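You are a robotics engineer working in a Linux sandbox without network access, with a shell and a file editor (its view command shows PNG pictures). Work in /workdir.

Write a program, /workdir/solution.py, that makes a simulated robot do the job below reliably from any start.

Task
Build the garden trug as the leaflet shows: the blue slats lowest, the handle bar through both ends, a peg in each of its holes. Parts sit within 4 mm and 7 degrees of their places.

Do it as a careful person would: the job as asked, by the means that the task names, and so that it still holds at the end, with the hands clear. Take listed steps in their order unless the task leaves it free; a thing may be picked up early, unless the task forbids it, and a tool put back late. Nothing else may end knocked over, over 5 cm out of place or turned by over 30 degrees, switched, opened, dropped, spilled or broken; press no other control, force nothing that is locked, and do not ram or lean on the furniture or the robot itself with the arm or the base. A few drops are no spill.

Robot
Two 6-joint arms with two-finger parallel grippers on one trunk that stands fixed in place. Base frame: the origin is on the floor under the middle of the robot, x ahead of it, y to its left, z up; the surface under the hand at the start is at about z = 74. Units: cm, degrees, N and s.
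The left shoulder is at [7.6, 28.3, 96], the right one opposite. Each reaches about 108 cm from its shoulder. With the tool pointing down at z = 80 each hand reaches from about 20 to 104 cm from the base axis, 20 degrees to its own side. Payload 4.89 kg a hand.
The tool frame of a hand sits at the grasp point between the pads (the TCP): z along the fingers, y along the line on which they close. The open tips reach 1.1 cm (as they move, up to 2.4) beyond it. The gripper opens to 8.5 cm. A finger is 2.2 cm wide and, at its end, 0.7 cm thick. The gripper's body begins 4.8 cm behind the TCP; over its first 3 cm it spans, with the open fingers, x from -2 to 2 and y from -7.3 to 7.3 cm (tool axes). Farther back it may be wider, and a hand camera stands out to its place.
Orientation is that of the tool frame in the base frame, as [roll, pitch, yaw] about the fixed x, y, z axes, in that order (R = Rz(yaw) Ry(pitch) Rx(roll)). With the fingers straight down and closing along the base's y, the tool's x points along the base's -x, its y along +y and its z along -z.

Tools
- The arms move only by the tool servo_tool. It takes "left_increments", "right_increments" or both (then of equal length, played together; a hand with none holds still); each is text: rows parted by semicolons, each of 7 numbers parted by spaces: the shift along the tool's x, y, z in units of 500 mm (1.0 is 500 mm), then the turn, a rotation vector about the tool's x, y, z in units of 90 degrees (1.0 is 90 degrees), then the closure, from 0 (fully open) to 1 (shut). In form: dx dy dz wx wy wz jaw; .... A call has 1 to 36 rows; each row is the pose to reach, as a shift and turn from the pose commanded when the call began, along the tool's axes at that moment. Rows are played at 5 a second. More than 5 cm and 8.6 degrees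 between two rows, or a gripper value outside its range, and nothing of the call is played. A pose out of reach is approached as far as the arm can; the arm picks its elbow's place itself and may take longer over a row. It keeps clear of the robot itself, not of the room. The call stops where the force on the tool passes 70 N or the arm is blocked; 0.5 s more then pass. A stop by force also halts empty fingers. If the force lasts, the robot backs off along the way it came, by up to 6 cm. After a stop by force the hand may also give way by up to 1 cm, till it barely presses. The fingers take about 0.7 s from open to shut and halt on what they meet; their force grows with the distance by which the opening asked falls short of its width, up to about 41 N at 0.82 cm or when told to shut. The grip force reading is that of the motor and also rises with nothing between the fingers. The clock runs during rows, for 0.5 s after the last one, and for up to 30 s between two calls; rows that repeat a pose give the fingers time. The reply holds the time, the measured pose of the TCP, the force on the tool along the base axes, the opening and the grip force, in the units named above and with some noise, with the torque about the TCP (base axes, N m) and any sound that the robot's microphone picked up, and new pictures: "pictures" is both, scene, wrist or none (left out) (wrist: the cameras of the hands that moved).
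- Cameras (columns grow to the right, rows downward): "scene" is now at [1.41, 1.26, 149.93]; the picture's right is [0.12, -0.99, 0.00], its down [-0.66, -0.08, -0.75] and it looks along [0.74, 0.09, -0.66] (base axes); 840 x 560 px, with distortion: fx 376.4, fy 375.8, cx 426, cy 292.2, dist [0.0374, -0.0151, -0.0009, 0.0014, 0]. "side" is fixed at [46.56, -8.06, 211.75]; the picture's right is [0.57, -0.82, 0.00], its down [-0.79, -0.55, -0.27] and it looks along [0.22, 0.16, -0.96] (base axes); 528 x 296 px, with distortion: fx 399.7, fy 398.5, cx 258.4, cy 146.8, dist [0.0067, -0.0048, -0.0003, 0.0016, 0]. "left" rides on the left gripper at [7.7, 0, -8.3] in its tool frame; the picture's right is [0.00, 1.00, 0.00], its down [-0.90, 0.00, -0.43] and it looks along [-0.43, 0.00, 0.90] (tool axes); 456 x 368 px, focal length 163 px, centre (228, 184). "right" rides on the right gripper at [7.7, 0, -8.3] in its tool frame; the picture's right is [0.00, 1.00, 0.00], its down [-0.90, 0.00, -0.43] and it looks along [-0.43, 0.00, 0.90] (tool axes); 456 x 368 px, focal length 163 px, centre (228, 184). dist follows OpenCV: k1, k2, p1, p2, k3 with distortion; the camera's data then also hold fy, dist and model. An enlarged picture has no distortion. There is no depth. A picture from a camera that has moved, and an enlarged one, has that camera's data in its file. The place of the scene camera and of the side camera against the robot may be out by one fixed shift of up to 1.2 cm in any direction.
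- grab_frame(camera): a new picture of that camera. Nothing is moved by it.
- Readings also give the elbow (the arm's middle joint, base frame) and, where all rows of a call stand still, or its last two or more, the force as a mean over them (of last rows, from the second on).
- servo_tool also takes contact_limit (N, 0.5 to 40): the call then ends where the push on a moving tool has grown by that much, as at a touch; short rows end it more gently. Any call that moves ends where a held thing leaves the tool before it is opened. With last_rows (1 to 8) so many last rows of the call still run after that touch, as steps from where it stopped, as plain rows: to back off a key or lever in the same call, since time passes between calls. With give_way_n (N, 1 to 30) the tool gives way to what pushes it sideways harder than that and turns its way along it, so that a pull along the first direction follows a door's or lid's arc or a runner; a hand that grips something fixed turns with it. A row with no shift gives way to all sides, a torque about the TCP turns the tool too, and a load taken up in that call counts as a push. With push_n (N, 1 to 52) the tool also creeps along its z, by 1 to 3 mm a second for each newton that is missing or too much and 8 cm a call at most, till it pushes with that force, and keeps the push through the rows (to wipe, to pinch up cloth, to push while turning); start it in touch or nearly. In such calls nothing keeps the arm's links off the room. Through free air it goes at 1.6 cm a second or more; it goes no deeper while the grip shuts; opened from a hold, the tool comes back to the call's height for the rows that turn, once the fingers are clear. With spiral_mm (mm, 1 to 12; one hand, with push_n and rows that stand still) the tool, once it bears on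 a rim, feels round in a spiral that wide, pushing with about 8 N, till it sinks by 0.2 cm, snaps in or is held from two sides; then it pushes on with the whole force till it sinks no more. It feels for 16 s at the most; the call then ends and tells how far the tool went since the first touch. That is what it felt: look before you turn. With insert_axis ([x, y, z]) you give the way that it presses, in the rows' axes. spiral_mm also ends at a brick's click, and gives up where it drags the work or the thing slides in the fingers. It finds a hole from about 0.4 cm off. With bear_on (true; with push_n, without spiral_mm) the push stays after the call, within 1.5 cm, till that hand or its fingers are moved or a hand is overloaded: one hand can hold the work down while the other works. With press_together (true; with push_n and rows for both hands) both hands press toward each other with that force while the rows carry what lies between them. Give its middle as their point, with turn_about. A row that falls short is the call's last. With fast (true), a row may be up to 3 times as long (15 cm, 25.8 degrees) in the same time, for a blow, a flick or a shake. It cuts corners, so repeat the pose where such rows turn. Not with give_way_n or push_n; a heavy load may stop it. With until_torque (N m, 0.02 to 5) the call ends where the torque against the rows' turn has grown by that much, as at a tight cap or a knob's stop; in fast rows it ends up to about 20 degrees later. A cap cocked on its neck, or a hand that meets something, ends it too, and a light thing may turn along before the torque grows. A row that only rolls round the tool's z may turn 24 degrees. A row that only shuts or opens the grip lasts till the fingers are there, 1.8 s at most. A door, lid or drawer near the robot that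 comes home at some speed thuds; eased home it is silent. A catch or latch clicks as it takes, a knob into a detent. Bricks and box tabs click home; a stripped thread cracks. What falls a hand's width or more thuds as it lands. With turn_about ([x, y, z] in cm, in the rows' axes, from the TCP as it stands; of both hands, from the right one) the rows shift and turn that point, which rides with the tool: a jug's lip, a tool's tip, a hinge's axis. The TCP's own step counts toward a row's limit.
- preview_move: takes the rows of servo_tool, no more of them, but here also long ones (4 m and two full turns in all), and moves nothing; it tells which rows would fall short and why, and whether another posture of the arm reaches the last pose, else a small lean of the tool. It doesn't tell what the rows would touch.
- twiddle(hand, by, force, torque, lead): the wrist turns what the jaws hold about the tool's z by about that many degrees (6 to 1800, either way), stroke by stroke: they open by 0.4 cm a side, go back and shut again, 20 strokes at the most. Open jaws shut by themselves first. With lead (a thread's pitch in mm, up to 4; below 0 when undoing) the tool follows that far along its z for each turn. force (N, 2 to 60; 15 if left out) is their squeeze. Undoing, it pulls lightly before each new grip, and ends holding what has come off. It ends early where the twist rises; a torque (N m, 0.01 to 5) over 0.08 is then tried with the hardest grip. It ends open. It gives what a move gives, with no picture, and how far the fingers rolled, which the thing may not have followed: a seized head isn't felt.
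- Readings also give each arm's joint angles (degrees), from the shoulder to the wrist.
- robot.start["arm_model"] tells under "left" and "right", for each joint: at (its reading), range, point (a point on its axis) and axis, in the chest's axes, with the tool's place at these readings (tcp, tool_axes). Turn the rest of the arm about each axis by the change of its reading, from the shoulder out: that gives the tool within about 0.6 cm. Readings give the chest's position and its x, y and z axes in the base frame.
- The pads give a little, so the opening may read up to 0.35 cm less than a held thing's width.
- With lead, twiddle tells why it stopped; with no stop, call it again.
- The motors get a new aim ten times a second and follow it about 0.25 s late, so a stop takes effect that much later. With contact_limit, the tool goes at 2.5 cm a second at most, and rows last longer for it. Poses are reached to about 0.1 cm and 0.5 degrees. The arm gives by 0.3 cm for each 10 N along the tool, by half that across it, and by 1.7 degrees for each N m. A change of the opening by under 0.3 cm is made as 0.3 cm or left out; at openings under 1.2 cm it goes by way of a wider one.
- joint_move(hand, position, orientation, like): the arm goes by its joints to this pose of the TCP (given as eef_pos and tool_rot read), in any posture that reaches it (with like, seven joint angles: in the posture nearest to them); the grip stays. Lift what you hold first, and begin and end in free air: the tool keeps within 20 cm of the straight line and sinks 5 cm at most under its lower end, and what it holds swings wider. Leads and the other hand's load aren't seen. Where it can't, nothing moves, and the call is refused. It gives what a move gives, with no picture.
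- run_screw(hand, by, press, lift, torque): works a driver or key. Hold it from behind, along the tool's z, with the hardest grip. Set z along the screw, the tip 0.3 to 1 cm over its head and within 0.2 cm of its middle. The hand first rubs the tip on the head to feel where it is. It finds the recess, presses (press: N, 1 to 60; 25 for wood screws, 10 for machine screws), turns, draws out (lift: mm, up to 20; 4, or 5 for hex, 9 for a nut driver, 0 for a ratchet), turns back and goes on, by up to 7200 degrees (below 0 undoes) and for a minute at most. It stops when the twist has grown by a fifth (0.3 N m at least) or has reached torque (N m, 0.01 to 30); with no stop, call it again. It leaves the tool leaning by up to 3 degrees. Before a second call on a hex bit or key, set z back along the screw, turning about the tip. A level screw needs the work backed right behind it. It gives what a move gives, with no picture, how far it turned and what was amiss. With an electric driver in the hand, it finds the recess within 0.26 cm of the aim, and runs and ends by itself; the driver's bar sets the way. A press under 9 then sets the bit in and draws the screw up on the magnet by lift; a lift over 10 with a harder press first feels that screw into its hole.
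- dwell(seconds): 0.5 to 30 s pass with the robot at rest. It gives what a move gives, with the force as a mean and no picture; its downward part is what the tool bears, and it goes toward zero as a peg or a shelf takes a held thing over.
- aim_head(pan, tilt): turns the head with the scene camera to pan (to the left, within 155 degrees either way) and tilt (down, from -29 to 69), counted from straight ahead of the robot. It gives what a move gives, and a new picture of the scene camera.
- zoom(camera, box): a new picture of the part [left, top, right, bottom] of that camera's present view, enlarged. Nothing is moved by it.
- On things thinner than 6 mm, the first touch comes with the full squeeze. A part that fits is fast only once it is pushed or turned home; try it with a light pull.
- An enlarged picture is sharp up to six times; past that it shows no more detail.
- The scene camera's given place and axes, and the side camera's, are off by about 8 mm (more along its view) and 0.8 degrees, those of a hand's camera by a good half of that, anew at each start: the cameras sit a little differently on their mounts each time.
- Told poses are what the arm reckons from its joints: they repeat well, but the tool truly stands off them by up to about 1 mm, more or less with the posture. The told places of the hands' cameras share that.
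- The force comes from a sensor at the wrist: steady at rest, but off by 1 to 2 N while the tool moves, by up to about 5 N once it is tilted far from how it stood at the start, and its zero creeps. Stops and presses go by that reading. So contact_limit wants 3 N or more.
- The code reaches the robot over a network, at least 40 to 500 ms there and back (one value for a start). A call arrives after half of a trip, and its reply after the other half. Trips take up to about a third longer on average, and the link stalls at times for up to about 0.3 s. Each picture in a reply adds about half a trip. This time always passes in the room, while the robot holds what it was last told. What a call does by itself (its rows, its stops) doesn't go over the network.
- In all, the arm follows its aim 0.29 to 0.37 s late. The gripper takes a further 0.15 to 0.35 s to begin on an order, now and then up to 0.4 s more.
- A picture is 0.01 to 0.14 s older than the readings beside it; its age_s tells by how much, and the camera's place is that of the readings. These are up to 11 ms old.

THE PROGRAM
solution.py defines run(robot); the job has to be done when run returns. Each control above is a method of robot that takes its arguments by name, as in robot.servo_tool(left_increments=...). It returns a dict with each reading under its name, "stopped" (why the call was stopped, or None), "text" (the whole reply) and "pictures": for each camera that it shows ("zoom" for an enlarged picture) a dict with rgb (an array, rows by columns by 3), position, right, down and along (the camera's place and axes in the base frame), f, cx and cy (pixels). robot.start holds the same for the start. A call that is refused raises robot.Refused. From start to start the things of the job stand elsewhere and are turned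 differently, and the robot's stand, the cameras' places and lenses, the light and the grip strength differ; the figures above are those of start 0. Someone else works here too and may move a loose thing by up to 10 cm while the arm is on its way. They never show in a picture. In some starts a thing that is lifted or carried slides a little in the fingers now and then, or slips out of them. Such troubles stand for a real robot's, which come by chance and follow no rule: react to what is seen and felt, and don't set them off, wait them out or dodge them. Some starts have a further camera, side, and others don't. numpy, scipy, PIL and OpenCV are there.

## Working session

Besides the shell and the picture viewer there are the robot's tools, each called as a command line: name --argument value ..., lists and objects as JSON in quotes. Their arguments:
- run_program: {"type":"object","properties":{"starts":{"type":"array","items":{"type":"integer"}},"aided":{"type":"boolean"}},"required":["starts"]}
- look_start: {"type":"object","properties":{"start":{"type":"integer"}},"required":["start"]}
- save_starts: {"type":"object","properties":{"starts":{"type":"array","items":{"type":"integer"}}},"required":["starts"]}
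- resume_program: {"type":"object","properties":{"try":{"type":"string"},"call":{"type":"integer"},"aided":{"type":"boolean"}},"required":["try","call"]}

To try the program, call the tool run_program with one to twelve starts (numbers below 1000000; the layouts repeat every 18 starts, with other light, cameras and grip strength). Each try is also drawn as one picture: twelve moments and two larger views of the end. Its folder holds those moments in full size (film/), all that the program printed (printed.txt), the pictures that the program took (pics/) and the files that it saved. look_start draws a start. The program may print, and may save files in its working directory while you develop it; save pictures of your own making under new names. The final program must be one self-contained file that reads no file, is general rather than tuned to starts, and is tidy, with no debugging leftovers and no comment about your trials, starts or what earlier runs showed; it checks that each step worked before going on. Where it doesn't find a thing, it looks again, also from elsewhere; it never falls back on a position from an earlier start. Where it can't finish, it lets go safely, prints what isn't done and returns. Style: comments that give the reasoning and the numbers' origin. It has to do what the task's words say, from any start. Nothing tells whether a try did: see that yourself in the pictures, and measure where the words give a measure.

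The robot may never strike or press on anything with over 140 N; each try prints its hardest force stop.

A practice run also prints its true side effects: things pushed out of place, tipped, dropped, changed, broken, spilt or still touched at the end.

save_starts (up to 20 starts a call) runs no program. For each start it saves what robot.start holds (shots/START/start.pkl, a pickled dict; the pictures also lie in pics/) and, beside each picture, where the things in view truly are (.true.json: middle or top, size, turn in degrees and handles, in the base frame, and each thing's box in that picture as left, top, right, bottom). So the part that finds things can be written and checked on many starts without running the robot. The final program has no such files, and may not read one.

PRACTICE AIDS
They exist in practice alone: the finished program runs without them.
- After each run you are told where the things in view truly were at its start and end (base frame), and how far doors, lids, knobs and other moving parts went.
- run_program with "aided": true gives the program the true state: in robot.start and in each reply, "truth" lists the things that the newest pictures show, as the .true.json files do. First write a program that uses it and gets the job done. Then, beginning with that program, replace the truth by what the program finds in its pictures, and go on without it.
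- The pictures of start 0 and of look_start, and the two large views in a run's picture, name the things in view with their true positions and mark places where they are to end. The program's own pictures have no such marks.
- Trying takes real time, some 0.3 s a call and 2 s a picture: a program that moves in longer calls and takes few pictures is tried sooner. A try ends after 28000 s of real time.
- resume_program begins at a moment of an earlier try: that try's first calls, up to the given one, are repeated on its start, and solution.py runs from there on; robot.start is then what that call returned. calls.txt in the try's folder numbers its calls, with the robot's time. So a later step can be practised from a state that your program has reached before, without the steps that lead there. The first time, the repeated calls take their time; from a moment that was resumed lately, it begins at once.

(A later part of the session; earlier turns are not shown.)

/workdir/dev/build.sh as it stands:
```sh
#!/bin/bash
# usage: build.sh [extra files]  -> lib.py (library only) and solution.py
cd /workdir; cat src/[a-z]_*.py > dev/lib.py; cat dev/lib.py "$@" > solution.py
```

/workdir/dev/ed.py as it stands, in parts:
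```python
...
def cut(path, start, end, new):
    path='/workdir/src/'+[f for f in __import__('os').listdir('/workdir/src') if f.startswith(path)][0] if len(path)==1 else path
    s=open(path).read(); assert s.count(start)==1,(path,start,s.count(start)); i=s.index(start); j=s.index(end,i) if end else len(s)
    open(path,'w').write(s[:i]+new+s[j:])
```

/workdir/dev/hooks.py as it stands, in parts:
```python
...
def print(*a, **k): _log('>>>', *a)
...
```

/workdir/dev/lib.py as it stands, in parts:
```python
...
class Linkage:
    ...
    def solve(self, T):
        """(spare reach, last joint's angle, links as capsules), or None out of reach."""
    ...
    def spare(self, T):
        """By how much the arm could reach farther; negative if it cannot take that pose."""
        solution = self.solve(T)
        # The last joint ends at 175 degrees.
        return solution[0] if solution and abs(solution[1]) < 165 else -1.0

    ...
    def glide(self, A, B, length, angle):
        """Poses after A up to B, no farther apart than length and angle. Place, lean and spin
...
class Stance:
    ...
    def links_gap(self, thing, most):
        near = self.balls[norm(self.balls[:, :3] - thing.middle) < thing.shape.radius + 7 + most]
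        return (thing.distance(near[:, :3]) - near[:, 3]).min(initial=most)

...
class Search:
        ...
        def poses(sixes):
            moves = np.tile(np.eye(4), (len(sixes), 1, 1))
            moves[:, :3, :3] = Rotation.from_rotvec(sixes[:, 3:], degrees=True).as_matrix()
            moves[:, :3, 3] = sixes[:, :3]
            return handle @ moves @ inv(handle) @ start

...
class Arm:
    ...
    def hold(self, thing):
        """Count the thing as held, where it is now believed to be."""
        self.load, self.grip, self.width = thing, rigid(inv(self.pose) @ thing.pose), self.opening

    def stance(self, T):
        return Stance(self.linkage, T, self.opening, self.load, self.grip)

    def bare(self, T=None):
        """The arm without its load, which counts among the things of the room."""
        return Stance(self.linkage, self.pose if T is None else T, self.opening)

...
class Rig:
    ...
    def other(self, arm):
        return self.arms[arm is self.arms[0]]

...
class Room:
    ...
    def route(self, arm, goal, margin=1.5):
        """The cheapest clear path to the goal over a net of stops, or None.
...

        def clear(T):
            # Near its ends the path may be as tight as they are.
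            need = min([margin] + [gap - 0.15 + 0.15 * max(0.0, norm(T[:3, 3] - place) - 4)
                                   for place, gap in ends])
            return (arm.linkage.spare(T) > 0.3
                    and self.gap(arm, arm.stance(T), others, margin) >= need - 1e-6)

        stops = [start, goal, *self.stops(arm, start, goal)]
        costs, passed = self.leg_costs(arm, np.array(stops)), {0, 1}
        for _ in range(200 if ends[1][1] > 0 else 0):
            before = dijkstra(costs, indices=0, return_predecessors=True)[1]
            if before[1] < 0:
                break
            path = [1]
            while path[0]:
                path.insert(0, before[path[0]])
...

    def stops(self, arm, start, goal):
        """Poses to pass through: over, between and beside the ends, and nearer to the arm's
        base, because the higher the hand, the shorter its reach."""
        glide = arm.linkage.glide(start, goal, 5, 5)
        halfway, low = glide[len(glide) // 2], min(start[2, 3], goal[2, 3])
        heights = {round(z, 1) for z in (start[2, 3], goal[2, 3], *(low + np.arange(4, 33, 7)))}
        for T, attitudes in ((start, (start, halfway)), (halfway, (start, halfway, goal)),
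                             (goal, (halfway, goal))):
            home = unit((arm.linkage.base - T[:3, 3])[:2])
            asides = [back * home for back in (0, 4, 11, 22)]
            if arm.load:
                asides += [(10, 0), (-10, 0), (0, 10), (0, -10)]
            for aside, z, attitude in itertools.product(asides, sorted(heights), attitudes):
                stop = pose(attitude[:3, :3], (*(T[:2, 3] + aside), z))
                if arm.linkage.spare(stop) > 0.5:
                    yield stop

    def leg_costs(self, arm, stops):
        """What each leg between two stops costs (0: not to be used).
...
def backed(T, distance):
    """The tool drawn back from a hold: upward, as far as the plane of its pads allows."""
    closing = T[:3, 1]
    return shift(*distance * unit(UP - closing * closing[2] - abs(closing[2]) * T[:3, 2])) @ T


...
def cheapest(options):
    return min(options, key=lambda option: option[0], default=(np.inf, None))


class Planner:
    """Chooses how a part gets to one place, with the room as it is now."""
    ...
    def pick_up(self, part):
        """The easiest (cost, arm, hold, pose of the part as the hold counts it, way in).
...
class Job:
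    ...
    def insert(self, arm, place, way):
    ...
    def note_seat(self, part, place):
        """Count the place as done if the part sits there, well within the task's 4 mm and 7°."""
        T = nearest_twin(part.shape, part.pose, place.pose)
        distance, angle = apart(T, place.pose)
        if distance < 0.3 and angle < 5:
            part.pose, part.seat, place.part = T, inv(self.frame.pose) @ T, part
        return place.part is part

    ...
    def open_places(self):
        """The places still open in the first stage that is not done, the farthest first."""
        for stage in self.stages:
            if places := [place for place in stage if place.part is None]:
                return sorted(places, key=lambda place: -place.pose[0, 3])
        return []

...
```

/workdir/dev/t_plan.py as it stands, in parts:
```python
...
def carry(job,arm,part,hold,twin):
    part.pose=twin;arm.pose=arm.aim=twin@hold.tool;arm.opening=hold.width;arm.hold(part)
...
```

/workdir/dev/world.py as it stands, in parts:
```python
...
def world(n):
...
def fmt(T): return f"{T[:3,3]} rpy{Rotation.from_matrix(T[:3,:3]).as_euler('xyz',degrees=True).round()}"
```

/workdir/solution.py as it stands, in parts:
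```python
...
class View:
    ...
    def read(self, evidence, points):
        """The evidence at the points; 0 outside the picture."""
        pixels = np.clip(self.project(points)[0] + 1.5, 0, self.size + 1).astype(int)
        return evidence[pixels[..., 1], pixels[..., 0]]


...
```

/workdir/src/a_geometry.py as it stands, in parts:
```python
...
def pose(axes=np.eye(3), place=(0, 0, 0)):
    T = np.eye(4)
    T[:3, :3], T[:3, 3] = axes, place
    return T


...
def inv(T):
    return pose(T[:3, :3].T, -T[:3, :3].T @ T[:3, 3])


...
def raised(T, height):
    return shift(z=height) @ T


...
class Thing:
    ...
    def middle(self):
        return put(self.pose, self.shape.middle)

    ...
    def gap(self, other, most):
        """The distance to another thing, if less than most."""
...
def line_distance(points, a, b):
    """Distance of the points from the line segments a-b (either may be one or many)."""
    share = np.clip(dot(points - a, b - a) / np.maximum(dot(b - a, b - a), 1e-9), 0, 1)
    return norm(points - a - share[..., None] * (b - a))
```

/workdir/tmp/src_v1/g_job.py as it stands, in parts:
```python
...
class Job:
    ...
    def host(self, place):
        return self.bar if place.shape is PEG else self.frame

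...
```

```bash
cd /workdir; cat src/h_job.py; cat dev/debug.py dev/hooks.py dev/world.py dev/ed.py dev/lg.sh
```

```text
# --------------------------------------------------------------------------------------------
# The job
# --------------------------------------------------------------------------------------------

# About so many mishaps are put right before the job is given up; grave ones weigh more.
PATIENCE = 18


class Job:
    def __init__(self, robot):
        self.rig = Rig(robot)
        self.room = Room(self.rig)
        self.sight = Sight(self.rig, self.room)
        self.frame = frame = self.sight.frame
        self.bar = next(part for part in self.sight.parts if part.shape is BAR)
        self.stages = [
            [slat_place("a blue slat in its groove", BLUE_SLAT, frame, side, 0) for side in (-1, 1)],
            [slat_place("a plain slat on a blue one", PLAIN_SLAT, frame, side, 1) for side in (-1, 1)],
            [bar_place(frame)],
            [peg_place(self.bar, end) for end in (-1, 1)]]
        self.ready = self.inspected = False
        # The place being filled, what the present hold is good for, and how often it was tried.
        self.target, self.use, self.tries = None, None, 0

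    # ---- taking and giving

    def approach(self, arm, T, hold):
        self.rig.set_opening(arm, hold.width + 2 * TAKING)
        self.room.go(arm, backed(T, HOVER))

    def close_on(self, arm, part, hold):
        """From above the part, go down and grip it; if that fails, come back up empty."""
        rig, T = self.rig, part.pose @ hold.tool
        rig.move(arm, [backed(T, HOVER - 1)], 1.0)
        if rig.move(arm, [T], 0.6, contact_limit=4.0) and apart(arm.pose, T)[0] > 0.3:
            fault = f"the fingers met something on the way down to the {part.name}"
        else:
            rig.set_opening(arm, 0)
            # The pads give by up to 0.35 cm. In a rough hold the part may turn as they close.
            least = 0.5 if hold.use == "shift" else hold.width - 0.45
            if least < arm.opening < hold.width + 0.3:
                arm.hold(part)
                self.use, self.tries = hold.use, 0
                return
            fault = f"the fingers shut to {arm.opening} cm on the {part.name}"
        self.let_go(arm, hold.width + 2 * TAKING)
        raise Trouble(fault)

    def let_go(self, arm, opening=None):
        arm.load = None
        self.rig.set_opening(arm, opening or arm.opening + 2 * LEAVING + 0.05)
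        self.rig.move(arm, [backed(arm.aim, 4)], 1.0)

    def take(self, arm, part, hold, twin, lift):
        rig, sight = self.rig, self.sight
        part.pose = twin
        self.approach(arm, twin @ hold.tool, hold)
        if not sight.check_frame([rig.look(None, self.frame.corners, 4.0)]):
            raise Trouble("the frame has been moved")
        views = [rig.look(arm, part.corners), rig.look(None, part.corners, 4.0)]
        try:
            if not sight.confirm(part, views, part.doubt) or differ(part.shape, part.pose, twin) > 1:
                raise Trouble(f"the {part.name} is not where it was")
            part.pose = nearest_twin(part.shape, part.pose, twin)
            self.close_on(arm, part, hold)
        except Trouble:
            sight.lose(part)
            raise
        if lift:
            rig.move(arm, [raised(arm.aim, HOVER)], 1.0)

    def pass_on(self, giver, T, twin, hold):
        """Take the load to the meeting and give it into the other hand."""
        rig, part, taker = self.rig, giver.load, self.rig.other(giver)
        part.pose = part.pose @ twin
        giver.hold(part)
        self.room.go(giver, T)
        self.approach(taker, part.pose @ hold.tool, hold)
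        self.sight.find_in_hand(giver, [rig.look(eye, part.corners) for eye in (taker, giver, None)])
        self.close_on(taker, part, hold)
        self.let_go(giver)

    def set_down(self, arm, T):
        part = arm.load
        self.room.go(arm, raised(T, 3))
        self.rig.move(arm, [T], 0.4, contact_limit=3.0)
        self.let_go(arm)
        self.sight.lose(part)

    # ---- putting in

    def watch(self, arm, place, hold, way, before=()):
        """Post the other hand where its camera sees the part go in, across the head's gaze and
        clear of the arm, also at the poses that it takes before."""
        host, part = place.host.pose, Thing("part", place.shape, None)
        poses = [host @ station @ hold.tool for station in (*way.poses[1::-1], *way.poses[2:])]
        stances = [Stance(arm.linkage, T, hold.width + 2 * LEAVING, part, inv(hold.tool))
                   for T in (*poses, backed(poses[-1], 4), *before)]
        points = put(host @ way.poses[1], place.shape.probes[::7])
        gaze = unit(points.mean(0) - self.rig.head_picture["position"])
        self.room.outlook(self.rig.other(arm), points, self.sight.besides(arm.load),
                          lambda direction, distance, T: norm(np.cross(direction, gaze)) - distance / 40,
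                          stances)

    def views_of(self, arm, place, part):
        """The part and its place, from all three cameras."""
        in_bar = place.host is self.bar
        points = np.vstack([part.corners, put(place.pose, part.shape.corners) if in_bar
                            else self.frame.corners])
        return [self.rig.look(camera, points, 3.5 if in_bar else 1.0)
                for camera in (arm, None, self.rig.other(arm))]

    def measure(self, arm, place):
        """See the load against its host, and with that its grip."""
        sight, part, host = self.sight, arm.load, place.host
        views = self.views_of(arm, place, part)
        sight.find_in_hand(arm, views)
        things = list(dict.fromkeys((part, self.frame, host)))
        before = [thing.pose for thing in things]
        unknowns = [loose(part, HELD, arm.pads), loose(self.frame), *sight.slack(views)]
        if host is self.bar:
            # The bar can slide in the windows, but has little other play.
            unknowns.append(loose(host, (0.3, 0.05, 0.04, 0.5, 0.15, 0.15), host.pose))
        if min(fit(views, things, unknowns, self.room.things).values()) < FAIR_FIT:
            for thing, T in zip(things, before):
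                thing.pose = T
            raise Trouble(f"the {part.name} and its place do not show as they should")
        if host is self.bar:
            host.seat = inv(self.frame.pose) @ host.pose
        sight.follow_frame()
        arm.hold(part)

    def guide(self, arm, goal, key, pace=0.6):
        """Bring the load to the goal pose, with its key point exact. Stops at a push of 4 N."""
        load = arm.load
        error = Rotation.from_matrix(goal[:3, :3] @ load.pose[:3, :3].T).as_rotvec(degrees=True)
        if abs(error).max() > 0.3:
            pivot = shift(*put(load.pose, key))
            self.rig.move(arm, [pivot @ twist(np.r_[0, 0, 0, error]) @ inv(pivot) @ arm.aim], 0.5)
        # Whole steps of the arm's 1 mm lattice are carried out as they are asked.
        step = np.round(put(goal, key) - put(load.pose, key), 1)
        if step.any() and self.rig.move(arm, [shift(*step) @ arm.aim], pace, contact_limit=4.0):
            if norm(put(goal, key) - put(load.pose, key)) > 0.25:
                raise Trouble(f"the {load.name} met something on its way in")

    def align(self, arm, place, station, key):
        """Measure and correct until the load stands at the station."""
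        for _ in range(4):
            self.measure(arm, place)
            goal = place.host.pose @ station
            settled = differ(place.shape, arm.load.pose, goal) < 0.25
            self.guide(arm, goal, key)
            if settled:
                return
        raise Trouble(f"the {arm.load.name} does not come in line with its place")

    def insert(self, arm, place, way):
        part, host = arm.load, place.host
        if not way.begun:
            self.room.go(arm, host.pose @ way.poses[0] @ inv(arm.grip))
        for step, (station, key) in enumerate(zip(way.poses, way.keys)):
            if step:
                self.guide(arm, host.pose @ station, key, 0.5)
            # The bar is checked in its seat, too: the pegs need both its holes outside.
            if station is not way.poses[-1] or part is self.bar:
                self.align(arm, place, station, key)
            if host is self.bar and put(station, (0, 0, -PEG_HALF))[2] < BAR_SIDE - 0.3:
                # With its tip in the bore, the peg draws the bar to the middle, where its head
                # clears the wall.
                host.seat = shift(-host.seat[0, 3]) @ host.seat
                self.sight.follow_frame()
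                self.guide(arm, host.pose @ station, key, 0.3)
        self.let_go(arm)
        part.pose, part.doubt = nearest_twin(part.shape, place.pose, part.pose), FREE
        if not (self.sight.confirm(part, self.views_of(arm, place, part), FREE)
                and self.note_seat(part, place)):
            self.sight.lose(part)
            raise Trouble(f"the {part.name} does not sit in its place")

    def note_seat(self, part, place):
        """Count the place as done if the part sits there, well within the task's 4 mm and 7°."""
        T = nearest_twin(part.shape, part.pose, place.pose)
        distance, angle = apart(T, place.pose)
        if distance < 0.3 and angle < 5:
            part.pose, part.seat, place.part = T, inv(self.frame.pose) @ T, part
        return place.part is part

    def deliver(self, arm, place):
        """Get the load on from where it is: in, to the other hand, or else back on the table.
        A hold that has failed three times is given up for a fresh one."""
        planner, part = Planner(self.room, place), arm.load
        self.tries += 1
        hold = Hold(inv(arm.grip), arm.opening, use="shift" if self.tries > 3 else self.use)
        way = place.open_ways(part.pose)[0]
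        if way.begun and hold.use != "fit":
            self.guide(arm, place.host.pose @ way.begun.poses[0], way.keys[0])
        if not way.begun or hold.use != "fit":
            way = planner.way_in(arm, hold)[1]
        if way:
            self.watch(arm, place, hold, way)
            self.insert(arm, place, way)
        elif hold.use != "shift" and part.shape is not PEG and (meeting := planner.meeting(arm)):
            self.pass_on(arm, *meeting)
        elif (T := planner.resting_pose(arm)) is not None:
            self.set_down(arm, T)
        else:
            raise Trouble(f"there is nowhere to put the {part.name}", weight=4)

    # ---- the order of the work

    def open_places(self):
        """The places still open in the first stage that is not done, the farthest first."""
        for stage in self.stages:
            if places := [place for place in stage if place.part is None]:
                return sorted(places, key=lambda place: -place.pose[0, 3])
        return []

    def fit_next(self, places):
        """Find the parts for these places, and bring one of them as far as one hand can."""
        sight = self.sight
        self.room.park()
        sight.review()
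        parts = [part for part in sight.parts if part.shape is places[0].shape and part.seat is None]
        for part in sight.parts:
            # A part that lies unseen might be knocked over, so none stays lost for long.
            if part.pose is None and (part in parts or part.clue is not None or not self.target):
                sight.hunt(part, [place.pose for place in places if part in parts])
        parts = [part for part in parts if part.pose is not None]
        if not parts:
            raise Trouble(f"there is nothing to be seen that makes {places[0].name}", weight=6)
        if any(self.note_seat(part, place) for part in parts for place in places):
            return
        # A part that is half in comes first.
        begun = [([part], place) for part in parts for place in places if place.begun_by(part)]
        parts, self.target = begun[0] if begun else (parts, places[0])
        planner = Planner(self.room, self.target)
        plan = cheapest([(*planner.pick_up(part), part) for part in parts])
        if plan[0] == np.inf:
            sight.lose(parts[0])
            raise Trouble(f"no hand can get at the {parts[0].name}", weight=4)
        _, arm, hold, twin, way, part = plan
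        if way:
            self.watch(arm, self.target, hold, way, [backed(twin @ hold.tool, d) for d in (0, HOVER)])
        self.take(arm, part, hold, twin, lift=not begun)
        if way:
            self.insert(arm, self.target, way)

    def inspect(self):
        """A last look at the finished trug: a part that does not show is looked for again."""
        self.room.park()
        views = self.sight.overview()
        self.sight.check_frame(views)
        for place in itertools.chain(*self.stages):
            if self.sight.confirm(place.part, views, SEATED) is False:
                self.sight.lose(place.part)
                place.part = None
        self.inspected = True

    def advance(self):
        """Do the next piece of work."""
        loaded = [arm for arm in self.rig.arms if arm.load]
        try:
            if not self.ready:
                self.room.park()
                self.sight.first_look()
                self.ready = True
            elif loaded:
                self.sight.check_frame([self.rig.look(None, self.frame.corners, 4.0)])
                self.deliver(loaded[0], self.target)
            elif places := self.open_places():
                self.fit_next(places)
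            else:
                self.inspect()
        except Dropped as drop:
            self.sight.lose(drop.thing)
            self.rig.move(drop.arm, [backed(drop.arm.aim, 3)], 1.0)
            raise

    def withdraw(self):
        """Put down what is still held, and take the hands away."""
        for arm in self.rig.arms:
            if arm.load:
                self.use = "shift"
                self.deliver(arm, self.target)
        self.room.park()

    def build(self):
        patience, places = PATIENCE, list(itertools.chain(*self.stages))
        while patience > 0 and not (self.inspected and all(place.part for place in places)):
            try:
                self.advance()
                # Passing a part back and forth must come to an end, too.
                patience -= 0.2
            except Trouble as trouble:
                print(f"Trouble: {trouble}.")
                patience -= trouble.weight
        try:
            self.withdraw()
        except Trouble as trouble:
            print(f"Trouble: {trouble}.")
        for place in places:
            if place.part is None:
                print(f"Not done: {place.name}.")


def run(robot):
    Job(robot).build()


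# ======================= development only =======================
import time as _time, pickle as _pickle, traceback as _tb, os as _os
np.set_printoptions(precision=2, suppress=True, linewidth=200)
_D = dict(n=0, truth={}, calls=0, t=0.0, job=None, cpu=_time.process_time())
import builtins as _b
_LOG = open('log.txt', 'w')
def _log(*a):
    _b.print(f"[{_D['calls']:3d} {_D['t']:5.0f}s]", *a, flush=True, file=_LOG)
    if a[0] == '>>>' or _os.getcwd().startswith('/workdir/tmp'): _b.print(f"[{_D['calls']:3d}]", *a)
def _overlay(v, things, others, h=420):
    k = h / v.size[1]
    im = cv2.resize(np.ascontiguousarray(v.picture['rgb'][:, :, ::-1]).astype(np.uint8), None, fx=k, fy=k, interpolation=cv2.INTER_CUBIC if k > 1 else cv2.INTER_AREA)
    for t in things:
        i = t.shape.edges_seen(put(inv(t.pose), v.shot.pose[:3, 3])); X = put(t.pose, t.shape.points[i] + .02 * (t.shape.face_a[i] + t.shape.face_b[i]))
        if not len(X): continue
        X = X[v.shows(X, [o for o in (*things, *others) if o is not t])]
        for u in v.project(X)[0]: cv2.circle(im, tuple(np.round(((u + .5) * k - .5) * 8).astype(int)), 5, (255, 0, 255) if t.shape is FRAME else (255, 255, 0), -1, cv2.LINE_AA, 3)
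    return im
def _save(tag, views, things, others):
    _D['n'] += 1
    ims = [_overlay(v, things, others) for v in views]
    rows = [np.hstack(ims[r:r + 3]) for r in range(0, len(ims), 3)]; w = max(r.shape[1] for r in rows)
    name = f"o{_D['n']:03d}_{tag}.jpg"
    cv2.imwrite(name, np.vstack([np.pad(r, ((0, 0), (0, w - r.shape[1]), (0, 0))) for r in rows]), [cv2.IMWRITE_JPEG_QUALITY, 88]); return name
def _fmt(T): return f"{T[:3,3]} rpy{Rotation.from_matrix(T[:3,:3]).as_euler('xyz',degrees=True).round(1)}"
_fit0 = fit
def fit(views, things, unknowns, others, *a, **k):
    import sys
    before = [t.pose.copy() for t in things]
    r = _fit0(views, things, unknowns, others, *a, **k)
    who = sys._getframe(1).f_code.co_name
    moved = [differ(t.shape, b, t.pose) for t, b in zip(things, before)]
    quiet = who == 'confirm' and all(v.shot.camera.name == 'scene' for v in views) and moved[0] < 0.3 and r[things[0]] > 0.8
    if not quiet and who != 'best_fit':
        name = _save(who, views, things, others)
        _log(' fit', name, ' | '.join(f"{t.name} {r[t]:.2f} d{m:.2f} {_fmt(t.pose) if who!='measure' else ''}" for t, m in zip(things, moved)))
    return r
def _wrap(cls, name, before=None, after=None):
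    f = getattr(cls, name)
    def g(self, *a, **k):
        if before: before(self, *a, **k)
        t0 = _time.process_time(); r = f(self, *a, **k)
        if after: after(self, r, _time.process_time() - t0, *a, **k)
        return r
    setattr(cls, name, g)
class _Robot:
    def __init__(self, r): self.r, self.start, self.Refused = r, r.start, r.Refused; self.see(r.start)
    def see(self, rep):
        _D['t'] = rep.get('time', _D['t']); _D['last'] = rep
        if rep.get('truth'): _D['truth'] = rep['truth']
    def __getattr__(self, n):
        f = getattr(self.r, n)
        def g(**k):
            _D['calls'] += 1; rep = f(**k); self.see(rep)
            if rep.get('stopped'): _log('  STOP', n, rep['stopped'], [(h, rep[h + '_wrist_force'], rep[h + '_width']) for h in HANDS])
            for line in rep.get('text', '').split('\n'):
                if any(w in line.lower() for w in ('sound', 'heard', 'thud', 'click', 'short', 'microphone')): _log('  TEXT', line)
            return rep
        return g
def _cal(s, r, dt):
    _log('calibrated', [(c.name, between(np.eye(4), c.error)) for c in (s.rig.head, *[a.camera for a in s.rig.arms])], 'level', round(s.room.level, 3))
_wrap(Sight, 'calibrate', after=_cal)

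class _P(_pickle.Pickler):
    def persistent_id(self, o):
        if isinstance(o, Shape):
            for n, v in globals().items():
                if v is o: return ('shape', n)
        if isinstance(o, type) and globals().get(o.__name__) is o: return ('shape', o.__name__)
        if isinstance(o, _Robot): return ('robot', {k: v for k, v in o.start.items()})
def _dump(tag, **extra):
    _D['dumps'] = _D.get('dumps', 0) + 1
    if _D['dumps'] > 14: return
    for v in extra.get('views', ()): v.masks = None; v.__dict__.pop('rgb', None)
    import sys, types
    m = sys.modules.setdefault(__name__, types.ModuleType(__name__))
    for n, v in list(globals().items()):
        if isinstance(v, type) and not hasattr(m, n): setattr(m, n, v)
    try:
        with open(f"d{_D['calls']:04d}_{tag}.pkl", 'wb') as f: _P(f).dump(dict(job=_D['job'], **extra))
    except Exception as e: _log('dump failed', repr(e))
def _cal(s, r, dt):
    _log('calibrated', [(c.name, between(np.eye(4), c.error)) for c in (s.rig.head, *[a.camera for a in s.rig.arms])], 'level', round(s.room.level, 3))
_wrap(Sight, 'calibrate', after=_cal)
def _plan(s, r, dt, part):
    _log('plan', part.name, part.middle, '->', s.place.pose[:3, 3], f'{r[0]:.2f}', *((r[1].name, r[2].use, _fmt(r[2].tool), 'direct' if r[4] else 'INDIRECT') if len(r) > 2 else ()), f'cpu {dt:.1f}')
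_wrap(Planner, 'pick_up', after=_plan)
_wrap(Planner, 'meeting', after=lambda s, r, dt, g: _log('meeting', r and (_fmt(r[0]), _fmt(r[2].tool)), f'cpu {dt:.1f}'))
_wrap(Planner, 'resting_pose', after=lambda s, r, dt, g: _log('resting', r is not None and _fmt(r), f'cpu {dt:.1f}'))
_wrap(Room, 'outlook', after=lambda s, r, dt, arm, *a, **k: _log('outlook' if r else 'NO VIEW', arm.name, _fmt(arm.pose), f'cpu {dt:.1f}'))
def _meas(s, r, dt, arm, place):
    _log('  measured', (inv(place.pose) @ nearest_twin(place.shape, arm.load.pose, place.pose))[:3, 3], 'F', arm.force, 'w', arm.opening)
_wrap(Job, 'measure', after=_meas)
_wrap(Job, 'close_on', after=lambda s, r, dt, arm, *a: _log('took', arm.name, arm.opening, arm.force))
_wrap(Job, 'guide', after=lambda s, r, dt, arm, goal, *a, **k: _log('  guided', between(goal, arm.load.pose), arm.force))
_wrap(Job, 'note_seat', after=lambda s, r, dt, part, place: r and _log('SEATED', part.name, between(place.pose, part.pose)))
_wrap(Room, 'route', after=lambda s, r, dt, arm, goal, *a, **k: (dt > 3 or r is None or arm.load) and _log('  route', arm.name, None if r is None else [T[:3, 3].round().tolist() for T in r], f'cpu {dt:.1f}'))
def _bf(s, r, dt, thing, starts, views, *a, **k):
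    import sys
    who = sys._getframe(2).f_code.co_name
    if who == 'recognise': _log('   cand', round(r, 2), _fmt(thing.pose))
    elif dt > 1.0 or r < 0.8: _log('  best_fit', who, thing.name, round(r, 2), _save(who, views, [thing], s.room.things), f'cpu {dt:.1f}')
_wrap(Sight, 'best_fit', after=_bf)
_wrap(Search, 'lack', after=lambda s, r, dt, T: r > 0.05 and _log('   lack', round(r, 3), T[:3, 3]))
def _rec(s, r, dt, part, views, spot, hints):
    _log('RECOGNISE', part.name, np.array(spot), part.pose is not None and _fmt(part.pose), _save('recognise', views, [part] if part.pose is not None else [], s.room.things), f'cpu {dt:.1f}')
_wrap(Sight, 'recognise', before=lambda s, part, views, spot, hints: _dump('rec', part=part, views=views, spot=spot, hints=hints), after=_rec)
_wrap(Job, '__init__', after=lambda s, *a: _D.update(job=s))
_wrap(Room, 'route', after=lambda s, r, dt, arm, goal, *a, **k: r is None and _dump('route', arm=arm, goal=goal))
_wrap(Planner, 'pick_up', after=lambda s, r, dt, part: r[0] > 17 and _dump('pick', part=part, place=s.place))
_wrap(Sight, 'lose', before=lambda s, part: _log('lose', part.name, _fmt(part.pose)))
def print(*a, **k): _log('>>>', *a)
_run0 = run
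def run(robot):
    try: _run0(_Robot(robot))
    except Exception: print(_tb.format_exc()[-700:])
    _log('cpu', round(_time.process_time() - _D['cpu']))
"""Offline worlds from the saved truths."""
import sys; sys.path.insert(0,'/workdir/dev')
from lib import *
import pickle,json,glob,time
np.set_printoptions(precision=1,suppress=True,linewidth=180)
class R:
    class Refused(Exception): pass
def world(n):
    r=R();r.start=pickle.load(open(f'/workdir/shots/{n}/start.pkl','rb'));job=Job(r);s,room=job.sight,job.room
    th={}
    for f in glob.glob(f'/workdir/shots/{n}/pics/*.true.json'):
        for t in json.load(open(f))['things']: th[(t['name'],*t['centre'])]=t
    th=list(th.values());at=lambda t,z:shift(*t['centre'][:2],z)@turn('z',t['yaw'])
    sl=sorted([t for t in th if t['name']=='side slat'],key=lambda t:t['centre'][0]);bx=sl[0]['centre'][0];ys=sorted(t['centre'][1] for t in sl)
    room.table=Thing('table',Shape([box((bx-28,bx+42),(ys[0]-35,ys[-1]+37),(-3,0))],step=10),shift(z=74))
    s.enter(s.frame,at([t for t in th if t['name']=='trug frame'][0],74))
    for p,t in zip([p for p in s.parts if 'slat' in p.name],sl):
        s.enter(p,at(t,76.5));room.things.append(Thing('rack',RACK,at(t,74)))
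    s.enter(job.bar,at([t for t in th if t['name']=='handle bar'][0],75))
    for p,t in zip(s.parts[5:],[t for t in th if t['name']=='locking peg']): s.enter(p,at(t,76.5))
    s.enter(s.block,shift(bx-8.7,ys[0]+2.5,74)@turn('z',90))
    s.enter(s.leaflet,shift(max(bx+15,s.frame.pose[0,3]+13),s.frame.pose[1,3]+3,74)@turn('z',-90))
    for a in job.rig.arms: a.pose=a.aim=a.rest
    return job

class U(pickle.Unpickler):
    def persistent_load(s,p):
        if p[0]=='shape': return globals()[p[1]]
        r=R();r.start=p[1];return r
def undump(f): return U(open(glob.glob('/workdir/runs/'+f+'*.pkl')[0],'rb')).load()
def fmt(T): return f"{T[:3,3]} rpy{Rotation.from_matrix(T[:3,:3]).as_euler('xyz',degrees=True).round()}"
def sub(path, old, new):
    path='/workdir/src/'+[f for f in __import__('os').listdir('/workdir/src') if f.startswith(path)][0] if len(path)==1 else path
    s=open(path).read(); assert s.count(old)==1,(path,old,s.count(old)); open(path,'w').write(s.replace(old,new))
def cut(path, start, end, new):
    path='/workdir/src/'+[f for f in __import__('os').listdir('/workdir/src') if f.startswith(path)][0] if len(path)==1 else path
    s=open(path).read(); assert s.count(start)==1,(path,start,s.count(start)); i=s.index(start); j=s.index(end,i) if end else len(s)
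    open(path,'w').write(s[:i]+new+s[j:])
#!/bin/bash
# lg.sh RUN FROM TO [exclude]
awk -v a=$2 -v b=$3 '{n=substr($0,2); sub(/^ +/,"",n); n=n+0; if(n>=a&&n<=b) print}' /workdir/runs/$1/log.txt | grep -v -E "${4:-outlook|guided|_measure|cand}" | sed -e 's/  */ /g' | cut -c1-${5:-170}
```

```bash
cd /workdir; grep -n -E ">>>|plan|took|SEATED|route|resting|meeting" runs/010_start4/log.txt | sed -e 's/  */ /g' | cut -c1-220 | head -70
```

```text
46:[ 92 269s] plan blue slat [74.61 47.47 76.52] -> [77.72 17.26 77.12] 4.41 left fit [2. 0. 1.99] rpy[180. 0. 180.] direct cpu 0.7
47:[ 92 269s] plan blue slat [74.72 -7.62 76.5 ] -> [77.72 17.26 77.12] 4.65 left fit [2. 0. 1.99] rpy[180. 0. 180.] direct cpu 0.7
50:[101 293s] took left 0.89 [-1.1 1.1 0.7]
51:[102 295s] route left [[86.0, 32.0, 88.0], [78.0, 15.0, 92.0]] cpu 0.4
61:[120 327s] SEATED blue slat [ 0.16 0.05 0.04 0.34 -0.01 -0.1 ]
62:[125 339s] plan blue slat [74.73 -7.62 76.49] -> [68.34 17.7 77.14] 4.72 left fit [2. 0. 1.99] rpy[180. 0. 180.] direct cpu 1.0
65:[134 366s] took left 0.89 [-1.1 1.4 0.4]
66:[135 369s] route left None cpu 1.2
67:[136 378s] route left [[65.0, -10.0, 84.0], [60.0, 7.0, 88.0], [68.0, 16.0, 93.0]] cpu 0.8
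77:[154 406s] SEATED blue slat [ 0.05 0.07 0.04 -0.49 -0.02 -0. ]
78:[158 413s] plan plain slat [79.36 47.44 76.52] -> [77.73 17.28 80.91] 4.02 left fit [-0. 0. 1.99] rpy[180. 0. 180.] direct cpu 0.5
79:[158 413s] plan plain slat [79.44 -7.6 76.52] -> [77.73 17.28 80.91] 4.62 left fit [-0. 0. 1.99] rpy[180. 0. 180.] direct cpu 0.8
82:[167 438s] took left 0.89 [-0.9 0.1 -0.1]
83:[168 441s] route left [[79.0, 42.0, 84.0], [89.0, 32.0, 88.0], [78.0, 17.0, 93.0]] cpu 1.0
96:[190 477s] SEATED plain slat [ 0.02 0.01 -0.1 -0.39 0.04 0.27]
97:[195 489s] plan plain slat [79.44 -7.59 76.51] -> [68.36 17.73 80.95] 4.21 right fit [-0. 0. 1.99] rpy[180. 0. 180.] direct cpu 0.8
100:[204 513s] took right 0.89 [0.1 1.2 0.9]
101:[205 516s] route right None cpu 1.2
102:[206 520s] route right None cpu 1.4
103:[206 520s] route right None cpu 1.3
104:[206 520s] >>> Trouble: the right arm has no clear way.
106:[208 528s] route right None cpu 1.3
107:[209 534s] route right None cpu 1.4
108:[209 534s] route right None cpu 1.3
109:[209 534s] >>> Trouble: the right arm has no clear way.
111:[211 542s] route right None cpu 1.5
112:[212 547s] route right None cpu 1.3
113:[212 547s] route right None cpu 1.4
114:[212 547s] >>> Trouble: the right arm has no clear way.
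116:[214 555s] route right None cpu 1.1
117:[215 559s] route right None cpu 1.3
118:[215 559s] route right None cpu 1.3
119:[215 559s] >>> Trouble: the right arm has no clear way.
120:[216 559s] resting [54. 22.04 78.06] rpy[-180. -0.2 -90.1] cpu 0.0
121:[216 559s] route right None cpu 1.5
122:[216 559s] route right None cpu 1.6
123:[216 559s] >>> Trouble: the right arm has no clear way.
124:[217 559s] resting [54. 22.04 78.06] rpy[-180. -0.2 -90.1] cpu 0.0
125:[217 559s] route right None cpu 1.5
126:[217 559s] route right None cpu 1.5
127:[217 559s] >>> Trouble: the right arm has no clear way.
128:[218 559s] resting [54. 22.04 78.06] rpy[-180. -0.2 -90.1] cpu 0.0
129:[218 559s] route right None cpu 1.6
130:[218 559s] route right None cpu 1.5
131:[218 559s] >>> Trouble: the right arm has no clear way.
132:[219 559s] resting [54. 22.04 78.06] rpy[-180. -0.2 -90.1] cpu 0.0
133:[219 559s] route right None cpu 1.4
134:[219 559s] route right None cpu 1.5
135:[219 559s] >>> Trouble: the right arm has no clear way.
136:[220 559s] resting [54. 22.04 78.06] rpy[-180. -0.2 -90.1] cpu 0.0
137:[220 559s] route right None cpu 1.6
138:[220 559s] route right None cpu 1.5
139:[220 559s] >>> Trouble: the right arm has no clear way.
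140:[221 559s] resting [54. 22.04 78.06] rpy[-180. -0.2 -90.1] cpu 0.0
141:[221 559s] route right None cpu 1.1
142:[221 559s] route right None cpu 1.2
143:[221 559s] >>> Trouble: the right arm has no clear way.
144:[222 559s] resting [54. 22.04 78.06] rpy[-180. -0.2 -90.1] cpu 0.0
145:[222 559s] route right None cpu 1.5
146:[222 559s] route right None cpu 1.2
147:[222 559s] >>> Trouble: the right arm has no clear way.
148:[223 559s] resting [54. 22.04 78.06] rpy[-180. -0.2 -90.1] cpu 0.0
149:[223 559s] route right None cpu 1.3
150:[223 559s] route right None cpu 1.2
151:[223 559s] >>> Trouble: the right arm has no clear way.
152:[224 559s] resting [54. 22.04 78.06] rpy[-180. -0.2 -90.1] cpu 0.0
153:[224 559s] route right None cpu 1.6
154:[224 559s] route right None cpu 1.9
155:[224 559s] >>> Trouble: the right arm has no clear way.
156:[225 559s] resting [54. 22.04 78.06] rpy[-180. -0.2 -90.1] cpu 0.0
```

```bash
cd /workdir; dev/build.sh dev/debug.py dev/hooks.py; python3 -c "import ast;ast.parse(open('solution.py').read())"; cat dev/t_plan.py dev/t_lost.py
```

```text
from world import *
def carry(job,arm,part,hold,twin):
    part.pose=twin;arm.pose=arm.aim=twin@hold.tool;arm.opening=hold.width;arm.hold(part)
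def chain(job,place,parts,depth=0):
    pl=Planner(job.room,place);plan=cheapest([(*pl.pick_up(p),p) for p in parts])
    if plan[0]==np.inf: return 'NOPICK',parts[0]
    cost,arm,hold,twin,way,part=plan;txt=f'{cost:.0f}{arm.name[0]}'
    if way: return txt,part
    carry(job,arm,part,hold,twin)
    if hold.use!='shift' and part.shape is not PEG and (m:=pl.meeting(arm)):
        arm.load=None;arm.pose=arm.aim=arm.rest;return txt+'>pass',part
    T=pl.resting_pose(arm);arm.load=None;arm.pose=arm.aim=arm.rest
    if T is None: return txt+'>NOREST',part
    part.pose=T@arm.grip
    return txt+'>rest>'+(chain(job,place,[part],depth+1)[0] if depth<2 else 'LOOP'),part
if __name__=='__main__':
  for n in map(int,sys.argv[1:]):
    job=world(n);out=[];t0=time.time()
    while places:=job.open_places():
        place=places[0]
        parts=[p for p in job.sight.parts if p.shape is place.shape and p.pose is not None and p.seat is None]
        if not parts: break
        txt,part=chain(job,place,parts);out.append(txt)
        part.pose=place.pose;job.note_seat(part,place)
    print(n,job.frame.pose[:2,3],round(heading(job.frame.pose)),out,round(time.time()-t0),flush=True)
from t_plan import *
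rng=np.random.default_rng(int(sys.argv[1]))
for n in map(int,sys.argv[2:]):
    job=world(n);out=[];t0=time.time()
    while places:=job.open_places():
        place=places[0]
        parts=[p for p in job.sight.parts if p.shape is place.shape and p.pose is not None and p.seat is None]
        if not parts: break
        part=parts[0];m=part.middle
        for _ in range(500):
            f=rng.random();xy=(m*(1-f)+place.pose[:3,3]*f)[:2]+rng.normal(size=2)*4
            if part.shape is PEG: part.pose=shift(*xy,74.8)@turn('z',rng.random()*360)@turn('y',90)
            else: part.pose=shift(*xy,75 if part.shape is BAR else 74.45)@turn('z',90+rng.normal()*20)@turn('x',90)
            if all(part.gap(t,0.1)>0.05 for t in job.room.things if t is not part): break
        where=part.middle[:2].round().tolist();txt,part=chain(job,place,[part]);out.append(txt+(str(where) if 'NO' in txt or 'LOOP' in txt else ''))
        part.pose=place.pose;job.note_seat(part,place)
    print(n,out,round(time.time()-t0),flush=True)
```

```bash
cd /workdir/dev; sed -n 1,45p ../runs/010_start4/log.txt | grep -E "take_stock|calibrated" | sed -e 's/  */ /g' | cut -c1-200; sed -n 97,106p ../runs/010_start4/log.txt | cut -c1-200; cat > t_r4.py <<'E'
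from t_plan import *
job=world(4)
for k in range(3):
    place=job.open_places()[0]
    parts=[p for p in job.sight.parts if p.shape is place.shape and p.seat is None]
    part=max(parts,key=lambda p:p.middle[1]);part.pose=place.pose;job.note_seat(part,place)
place=job.open_places()[0];part=[p for p in job.sight.parts if p.shape is place.shape and p.seat is None][0]
pl=Planner(job.room,place);cost,arm,hold,twin,way=pl.pick_up(part);print(cost,arm.name,fmt(twin@hold.tool))
carry(job,arm,part,hold,twin);arm.pose=arm.aim=raised(arm.aim,5);part.pose=arm.pose@arm.grip
goal=place.host.pose@way.poses[0]@inv(arm.grip);print(fmt(goal))
room=job.room
for T in (arm.aim,goal): print(room.gap(arm,arm.stance(T),[job.rig.other(arm).bare()],1.5),arm.linkage.solve(T)[:2])
print(room.route(arm,goal))
E
python3 t_r4.py
```

```text
[ 27 80s] calibrated [('scene', array([-0.04, 0.71, -0.87, -0.27, 0.93, -0.48])), ('left', array([-0.42, 0.36, -0.19, 0.12, 0.19, -0.18])), ('right', array([ 0.29, -0.37, 0.05, 0.09, -0.17, -0.02]))] 
[ 27 80s] calibrated [('scene', array([-0.04, 0.71, -0.87, -0.27, 0.93, -0.48])), ('left', array([-0.42, 0.36, -0.19, 0.12, 0.19, -0.18])), ('right', array([ 0.29, -0.37, 0.05, 0.09, -0.17, -0.02]))] 
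[ 32 82s] fit o004_take_stock.jpg blue slat 0.97 d0.56 [74.59 47.47 76.52] rpy[ 0. 0. 90.]
[ 32 82s] fit o005_take_stock.jpg blue slat 0.98 d0.43 [74.59 -7.6 76.51] rpy[-0. -0. 90.1]
[ 32 82s] fit o006_take_stock.jpg bar 1.00 d0.06 [56.61 -0.86 75.02] rpy[-0. 0. 67.8]
[ 32 82s] fit o007_take_stock.jpg plain slat 0.98 d0.68 [79.35 47.45 76.52] rpy[ 0. 0. 90.1]
[ 32 82s] fit o008_take_stock.jpg plain slat 0.97 d0.18 [79.35 -7.47 76.53] rpy[ 0. -0. 90.]
[ 32 82s] fit o009_take_stock.jpg peg 0.98 d0.06 [85.09 3.01 76.52] rpy[-0. -0. -5.5]
[ 32 82s] fit o010_take_stock.jpg block 1.00 d0.10 [65.98 -4.98 74.02] rpy[-0. -0. 90.1]
[195   489s] plan plain slat [79.44 -7.59 76.51] -> [68.36 17.73 80.95] 4.21 right fit [-0.    0.    1.99] rpy[180.   0. 180.] direct cpu 0.8
[196   496s] outlook left [ 76.41  30.99 100.33] rpy[-131.9   15.3  157. ] cpu 1.2
[201   505s]  fit o029_confirm.jpg plain slat 1.00 d0.15 [79.34 -7.49 76.52] rpy[ 0. -0. 90.]
[204   513s] took right 0.89 [0.1 1.2 0.9]
[205   516s]   route right None cpu 1.2
[206   520s]   route right None cpu 1.4
[206   520s]   route right None cpu 1.3
[206   520s] >>> Trouble: the right arm has no clear way.
[208   528s] outlook left [ 76.41  30.96 100.3 ] rpy[-131.7   15.1  156.9] cpu 1.2
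[208   528s]   route right None cpu 1.3
4.130102750369118 right [79.4 -7.5 78.5] rpy[-180.    0.  -90.]
[68.4 17.7 92.5] rpy[-180.    0.  -93.]
1.5 (np.float64(10.733968578631035), np.float64(-74.33359307928762))
0.43739988043478384 (np.float64(3.553766548683413), np.float64(-52.17061732070571))
None
```

```bash
cd /workdir/dev; cat >> t_r4.py <<'E'
import lib
cnt=[0];d0=lib.dijkstra
def dj(*a,**k): cnt[0]+=1;return d0(*a,**k)
lib.dijkstra=dj
print(room.route(arm,goal),cnt, len(list(room.stops(arm,arm.aim,goal))))
for dz in (-6,-3,0,1,2,3,4,6,8):
    T=raised(goal,dz);st=arm.stance(T)
    print(dz,round(arm.linkage.spare(T),2),[(t.name,s.name,round(s.gap(t,2),2)) for t in room.things if t is not part for s in st.hand+st.load if s.gap(t,2)<2],[(t.name,round(st.links_gap(t,3),2)) for t in room.things if st.links_gap(t,3)<3])
E
python3 t_r4.py
```

```text
4.130102750369118 right [79.4 -7.5 78.5] rpy[-180.    0.  -90.]
[68.4 17.7 92.5] rpy[-180.    0.  -93.]
1.5 (np.float64(10.733968578631035), np.float64(-74.33359307928762))
0.43739988043478384 (np.float64(3.553766548683413), np.float64(-52.17061732070571))
None
None [200] 295
-6 4.93 [('frame', 'load', np.float64(0.1))] []
-3 4.29 [('frame', 'load', np.float64(0.1))] []
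0 3.55 [('frame', 'load', np.float64(0.44))] []
1 3.28 [('frame', 'load', np.float64(0.74))] []
2 3.0 [('frame', 'load', np.float64(1.01))] []
3 2.71 [('frame', 'load', np.float64(1.34))] []
4 2.4 [('frame', 'load', np.float64(1.67))] []
6 1.75 [] []
8 1.06 [] []
```

```bash
cd /workdir/dev; cat > /tmp/e1.py <<'E'
from ed import *
cut('e','''        stops = [start, goal, *self.stops(arm, start, goal)]''','''    def stops(self''','''        stops = np.array([start, goal, *self.stops(arm, start, goal)])
        costs, passed, places = self.leg_costs(arm, stops), {0, 1}, stops[:, :3, 3]
        for _ in range(500 if ends[1][1] > 0 else 0):
            before = dijkstra(costs, indices=0, return_predecessors=True)[1]
            if before[1] < 0:
                break
            path = [1]
            while path[0]:
                path.insert(0, before[path[0]])
            for item in (*path, *zip(path, path[1:])):
                if item in passed:
                    continue
                leg = isinstance(item, tuple)
                poses = arm.linkage.glide(*stops[list(item)], 1.5, 5) if leg else [stops[item]]
                snag = next((T for T in poses[2::3] + poses[::3] + poses[1::3] if not clear(T)), None)
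                if snag is not None:
                    costs[item if leg else (slice(None), item)] = 0
                    # Other legs that pass there are likely to be barred too: they are tried later.
                    costs[line_distance(snag[:3, 3], places[:, None], places) < 2.5] *= 1.15
                    break
                passed.add(item)
            else:
                return list(stops[path[1:]])
        return None

''')
E
python3 /tmp/e1.py 2>&1 || PYTHONPATH=. python3 /tmp/e1.py; ./build.sh; python3 t_r4.py | head -60 | grep -v '^ *\['; cat t_route.py
```

```text
Traceback (most recent call last):
  File "/tmp/e1.py", line 1, in <module>
    from ed import *
ModuleNotFoundError: No module named 'ed'
4.130102750369118 right [79.4 -7.5 78.5] rpy[-180.    0.  -90.]
1.5 (np.float64(10.733968578631035), np.float64(-74.33359307928762))
0.43739988043478384 (np.float64(3.553766548683413), np.float64(-52.17061732070571))
-6 4.93 [('frame', 'load', np.float64(0.1))] []
-3 4.29 [('frame', 'load', np.float64(0.1))] []
0 3.55 [('frame', 'load', np.float64(0.44))] []
1 3.28 [('frame', 'load', np.float64(0.74))] []
2 3.0 [('frame', 'load', np.float64(1.01))] []
3 2.71 [('frame', 'load', np.float64(1.34))] []
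4 2.4 [('frame', 'load', np.float64(1.67))] []
6 1.75 [] []
8 1.06 [] []
import sys; sys.path.insert(0,'/workdir/dev')
import replay,numpy as np
sys.path.insert(0,'/workdir')
import os;os.chdir('/workdir/tmp')
import solution as S
J={}
S._wrap(S.Job,'__init__',after=lambda s,*a:J.update(j=s))
def r(s,res,dt,arm,goal,*a,**k):
    if res is None:
        oth=[s.rig.other(arm).bare()]
        for T in (arm.aim,goal):
            st=arm.stance(T);print('END',S._fmt(T),arm.linkage.spare(T),s.gap(arm,st,oth),[(t.name,round(min(x.gap(t,2) for x in st.hand+st.load),2),round(st.links_gap(t,3),2)) for t in s.things],st.gap(oth[0],5))
        raise replay.Done
S._wrap(S.Room,'route',after=r)
os.chdir('/workdir');replay.replay(sys.argv[1],int(sys.argv[2]))
```

```bash
cd /workdir/dev; cat > t_routes.py <<'E'
from t_plan import *
import lib
cnt=[0];d0=lib.dijkstra
def dj(*a,**k): cnt[0]+=1;return d0(*a,**k)
lib.dijkstra=dj
for n in map(int,sys.argv[1:]):
    job=world(n);out=[];t0=time.time()
    while places:=job.open_places():
        place=places[0]
        parts=[p for p in job.sight.parts if p.shape is place.shape and p.pose is not None and p.seat is None]
        if not parts: break
        pl=Planner(job.room,place);plan=cheapest([(*pl.pick_up(p),p) for p in parts]);cost,arm,hold,twin,way,part=plan
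        arm.opening=hold.width+1.8;cnt[0]=0;r=job.room.route(arm,backed(twin@hold.tool,5));txt=f'{cnt[0]}'+('!' if r is None else '')
        if way:
            carry(job,arm,part,hold,twin);arm.pose=arm.aim=raised(arm.aim,5);part.pose=arm.pose@arm.grip
            cnt[0]=0;r=job.room.route(arm,place.host.pose@way.poses[0]@inv(arm.grip));txt+=f'/{cnt[0]}'+('!' if r is None else f'z{max(T[2,3] for T in r):.0f}')
        out.append(txt);arm.load=None;arm.pose=arm.aim=arm.rest
        part.pose=place.pose;job.note_seat(part,place)
    print(n,out,round(time.time()-t0),flush=True)
E
(python3 t_routes.py 0 1 2 3 4 5 6 7 8 > /tmp/r1 & python3 t_routes.py 9 10 11 12 13 14 15 16 17 > /tmp/r2; wait); cat /tmp/r1 /tmp/r2
```

```text
0 ['1/16z92', '1/37z92', '1/7z92', '1/13z93', '1/17z91', '1/32z99', '1/11z99'] 18
1 ['1/69z102', '1/13z93', '1/75z102', '1', '1/16z91', '1/14z103', '1/1z99'] 26
2 ['1/10z92', '1/3z92', '1/23z92', '1/14z92', '1/20z91', '1/7z98', '1/1z98'] 25
3 ['1/10z92', '1/6z92', '1/2z92', '1/17z92', '1/28z91', '1/10z99', '1/6z99'] 30
4 ['1/10z92', '1/7z92', '1/12z92', '1/23z92', '1/24z91', '1/5z98', '1/11z98'] 26
5 ['1/10z92', '1/6z92', '1/25z94', '1/12z93', '1/19z91', '1/12z98', '22/34z98'] 33
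6 ['1/29z92', '1/12z92', '1/9z92', '1/17z93', '1/104z100', '1/24z99', '1/5z99'] 25
7 ['1/41z94', '1/28z92', '1/13z92', '1/23z92', '1/23z91', '1/5z98', '1/9z99'] 29
8 ['1/73z92', '1/15z92', '1/12z92', '1/45z92', '1/84z100', '1/6z98', '1/7z98'] 42
9 ['1/39z102', '1', '1/54z95', '1', '1/34z91', '1/1z98', '1/6z98'] 27
10 ['1/21z92', '1/12z93', '1/42z94', '1/12z92', '1/30z91', '1/2z99', '1'] 23
11 ['1/48z94', '1/27z93', '1/28z102', '1/46z93', '1/16z91', '1/12z98', '1/6z98'] 31
12 ['1/20z92', '1/8z92', '1/11z92', '1/41z94', '1/24z91', '1/7z98', '1/17z99'] 27
13 ['1/62z102', '1/20z93', '1/34z102', '1/20z93', '1/93z100', '1/10z99', '1/4z99'] 20
14 ['1/105z102', '1/10z93', '1/88z102', '1', '1/21z91', '1/11z98', '1/7z98'] 37
15 ['1/8z92', '1/18z92', '1/9z92', '1/16z92', '1/20z91', '1/15z103', '1/11z99'] 25
16 ['1/6z92', '1/10z93', '1/12z92', '1/19z93', '1/21z91', '1/5z99', '1/8z99'] 35
17 ['1/24z92', '1/14z92', '1/24z92', '1/30z92', '1/27z91', '1/4z98', '1/7z98'] 41
```

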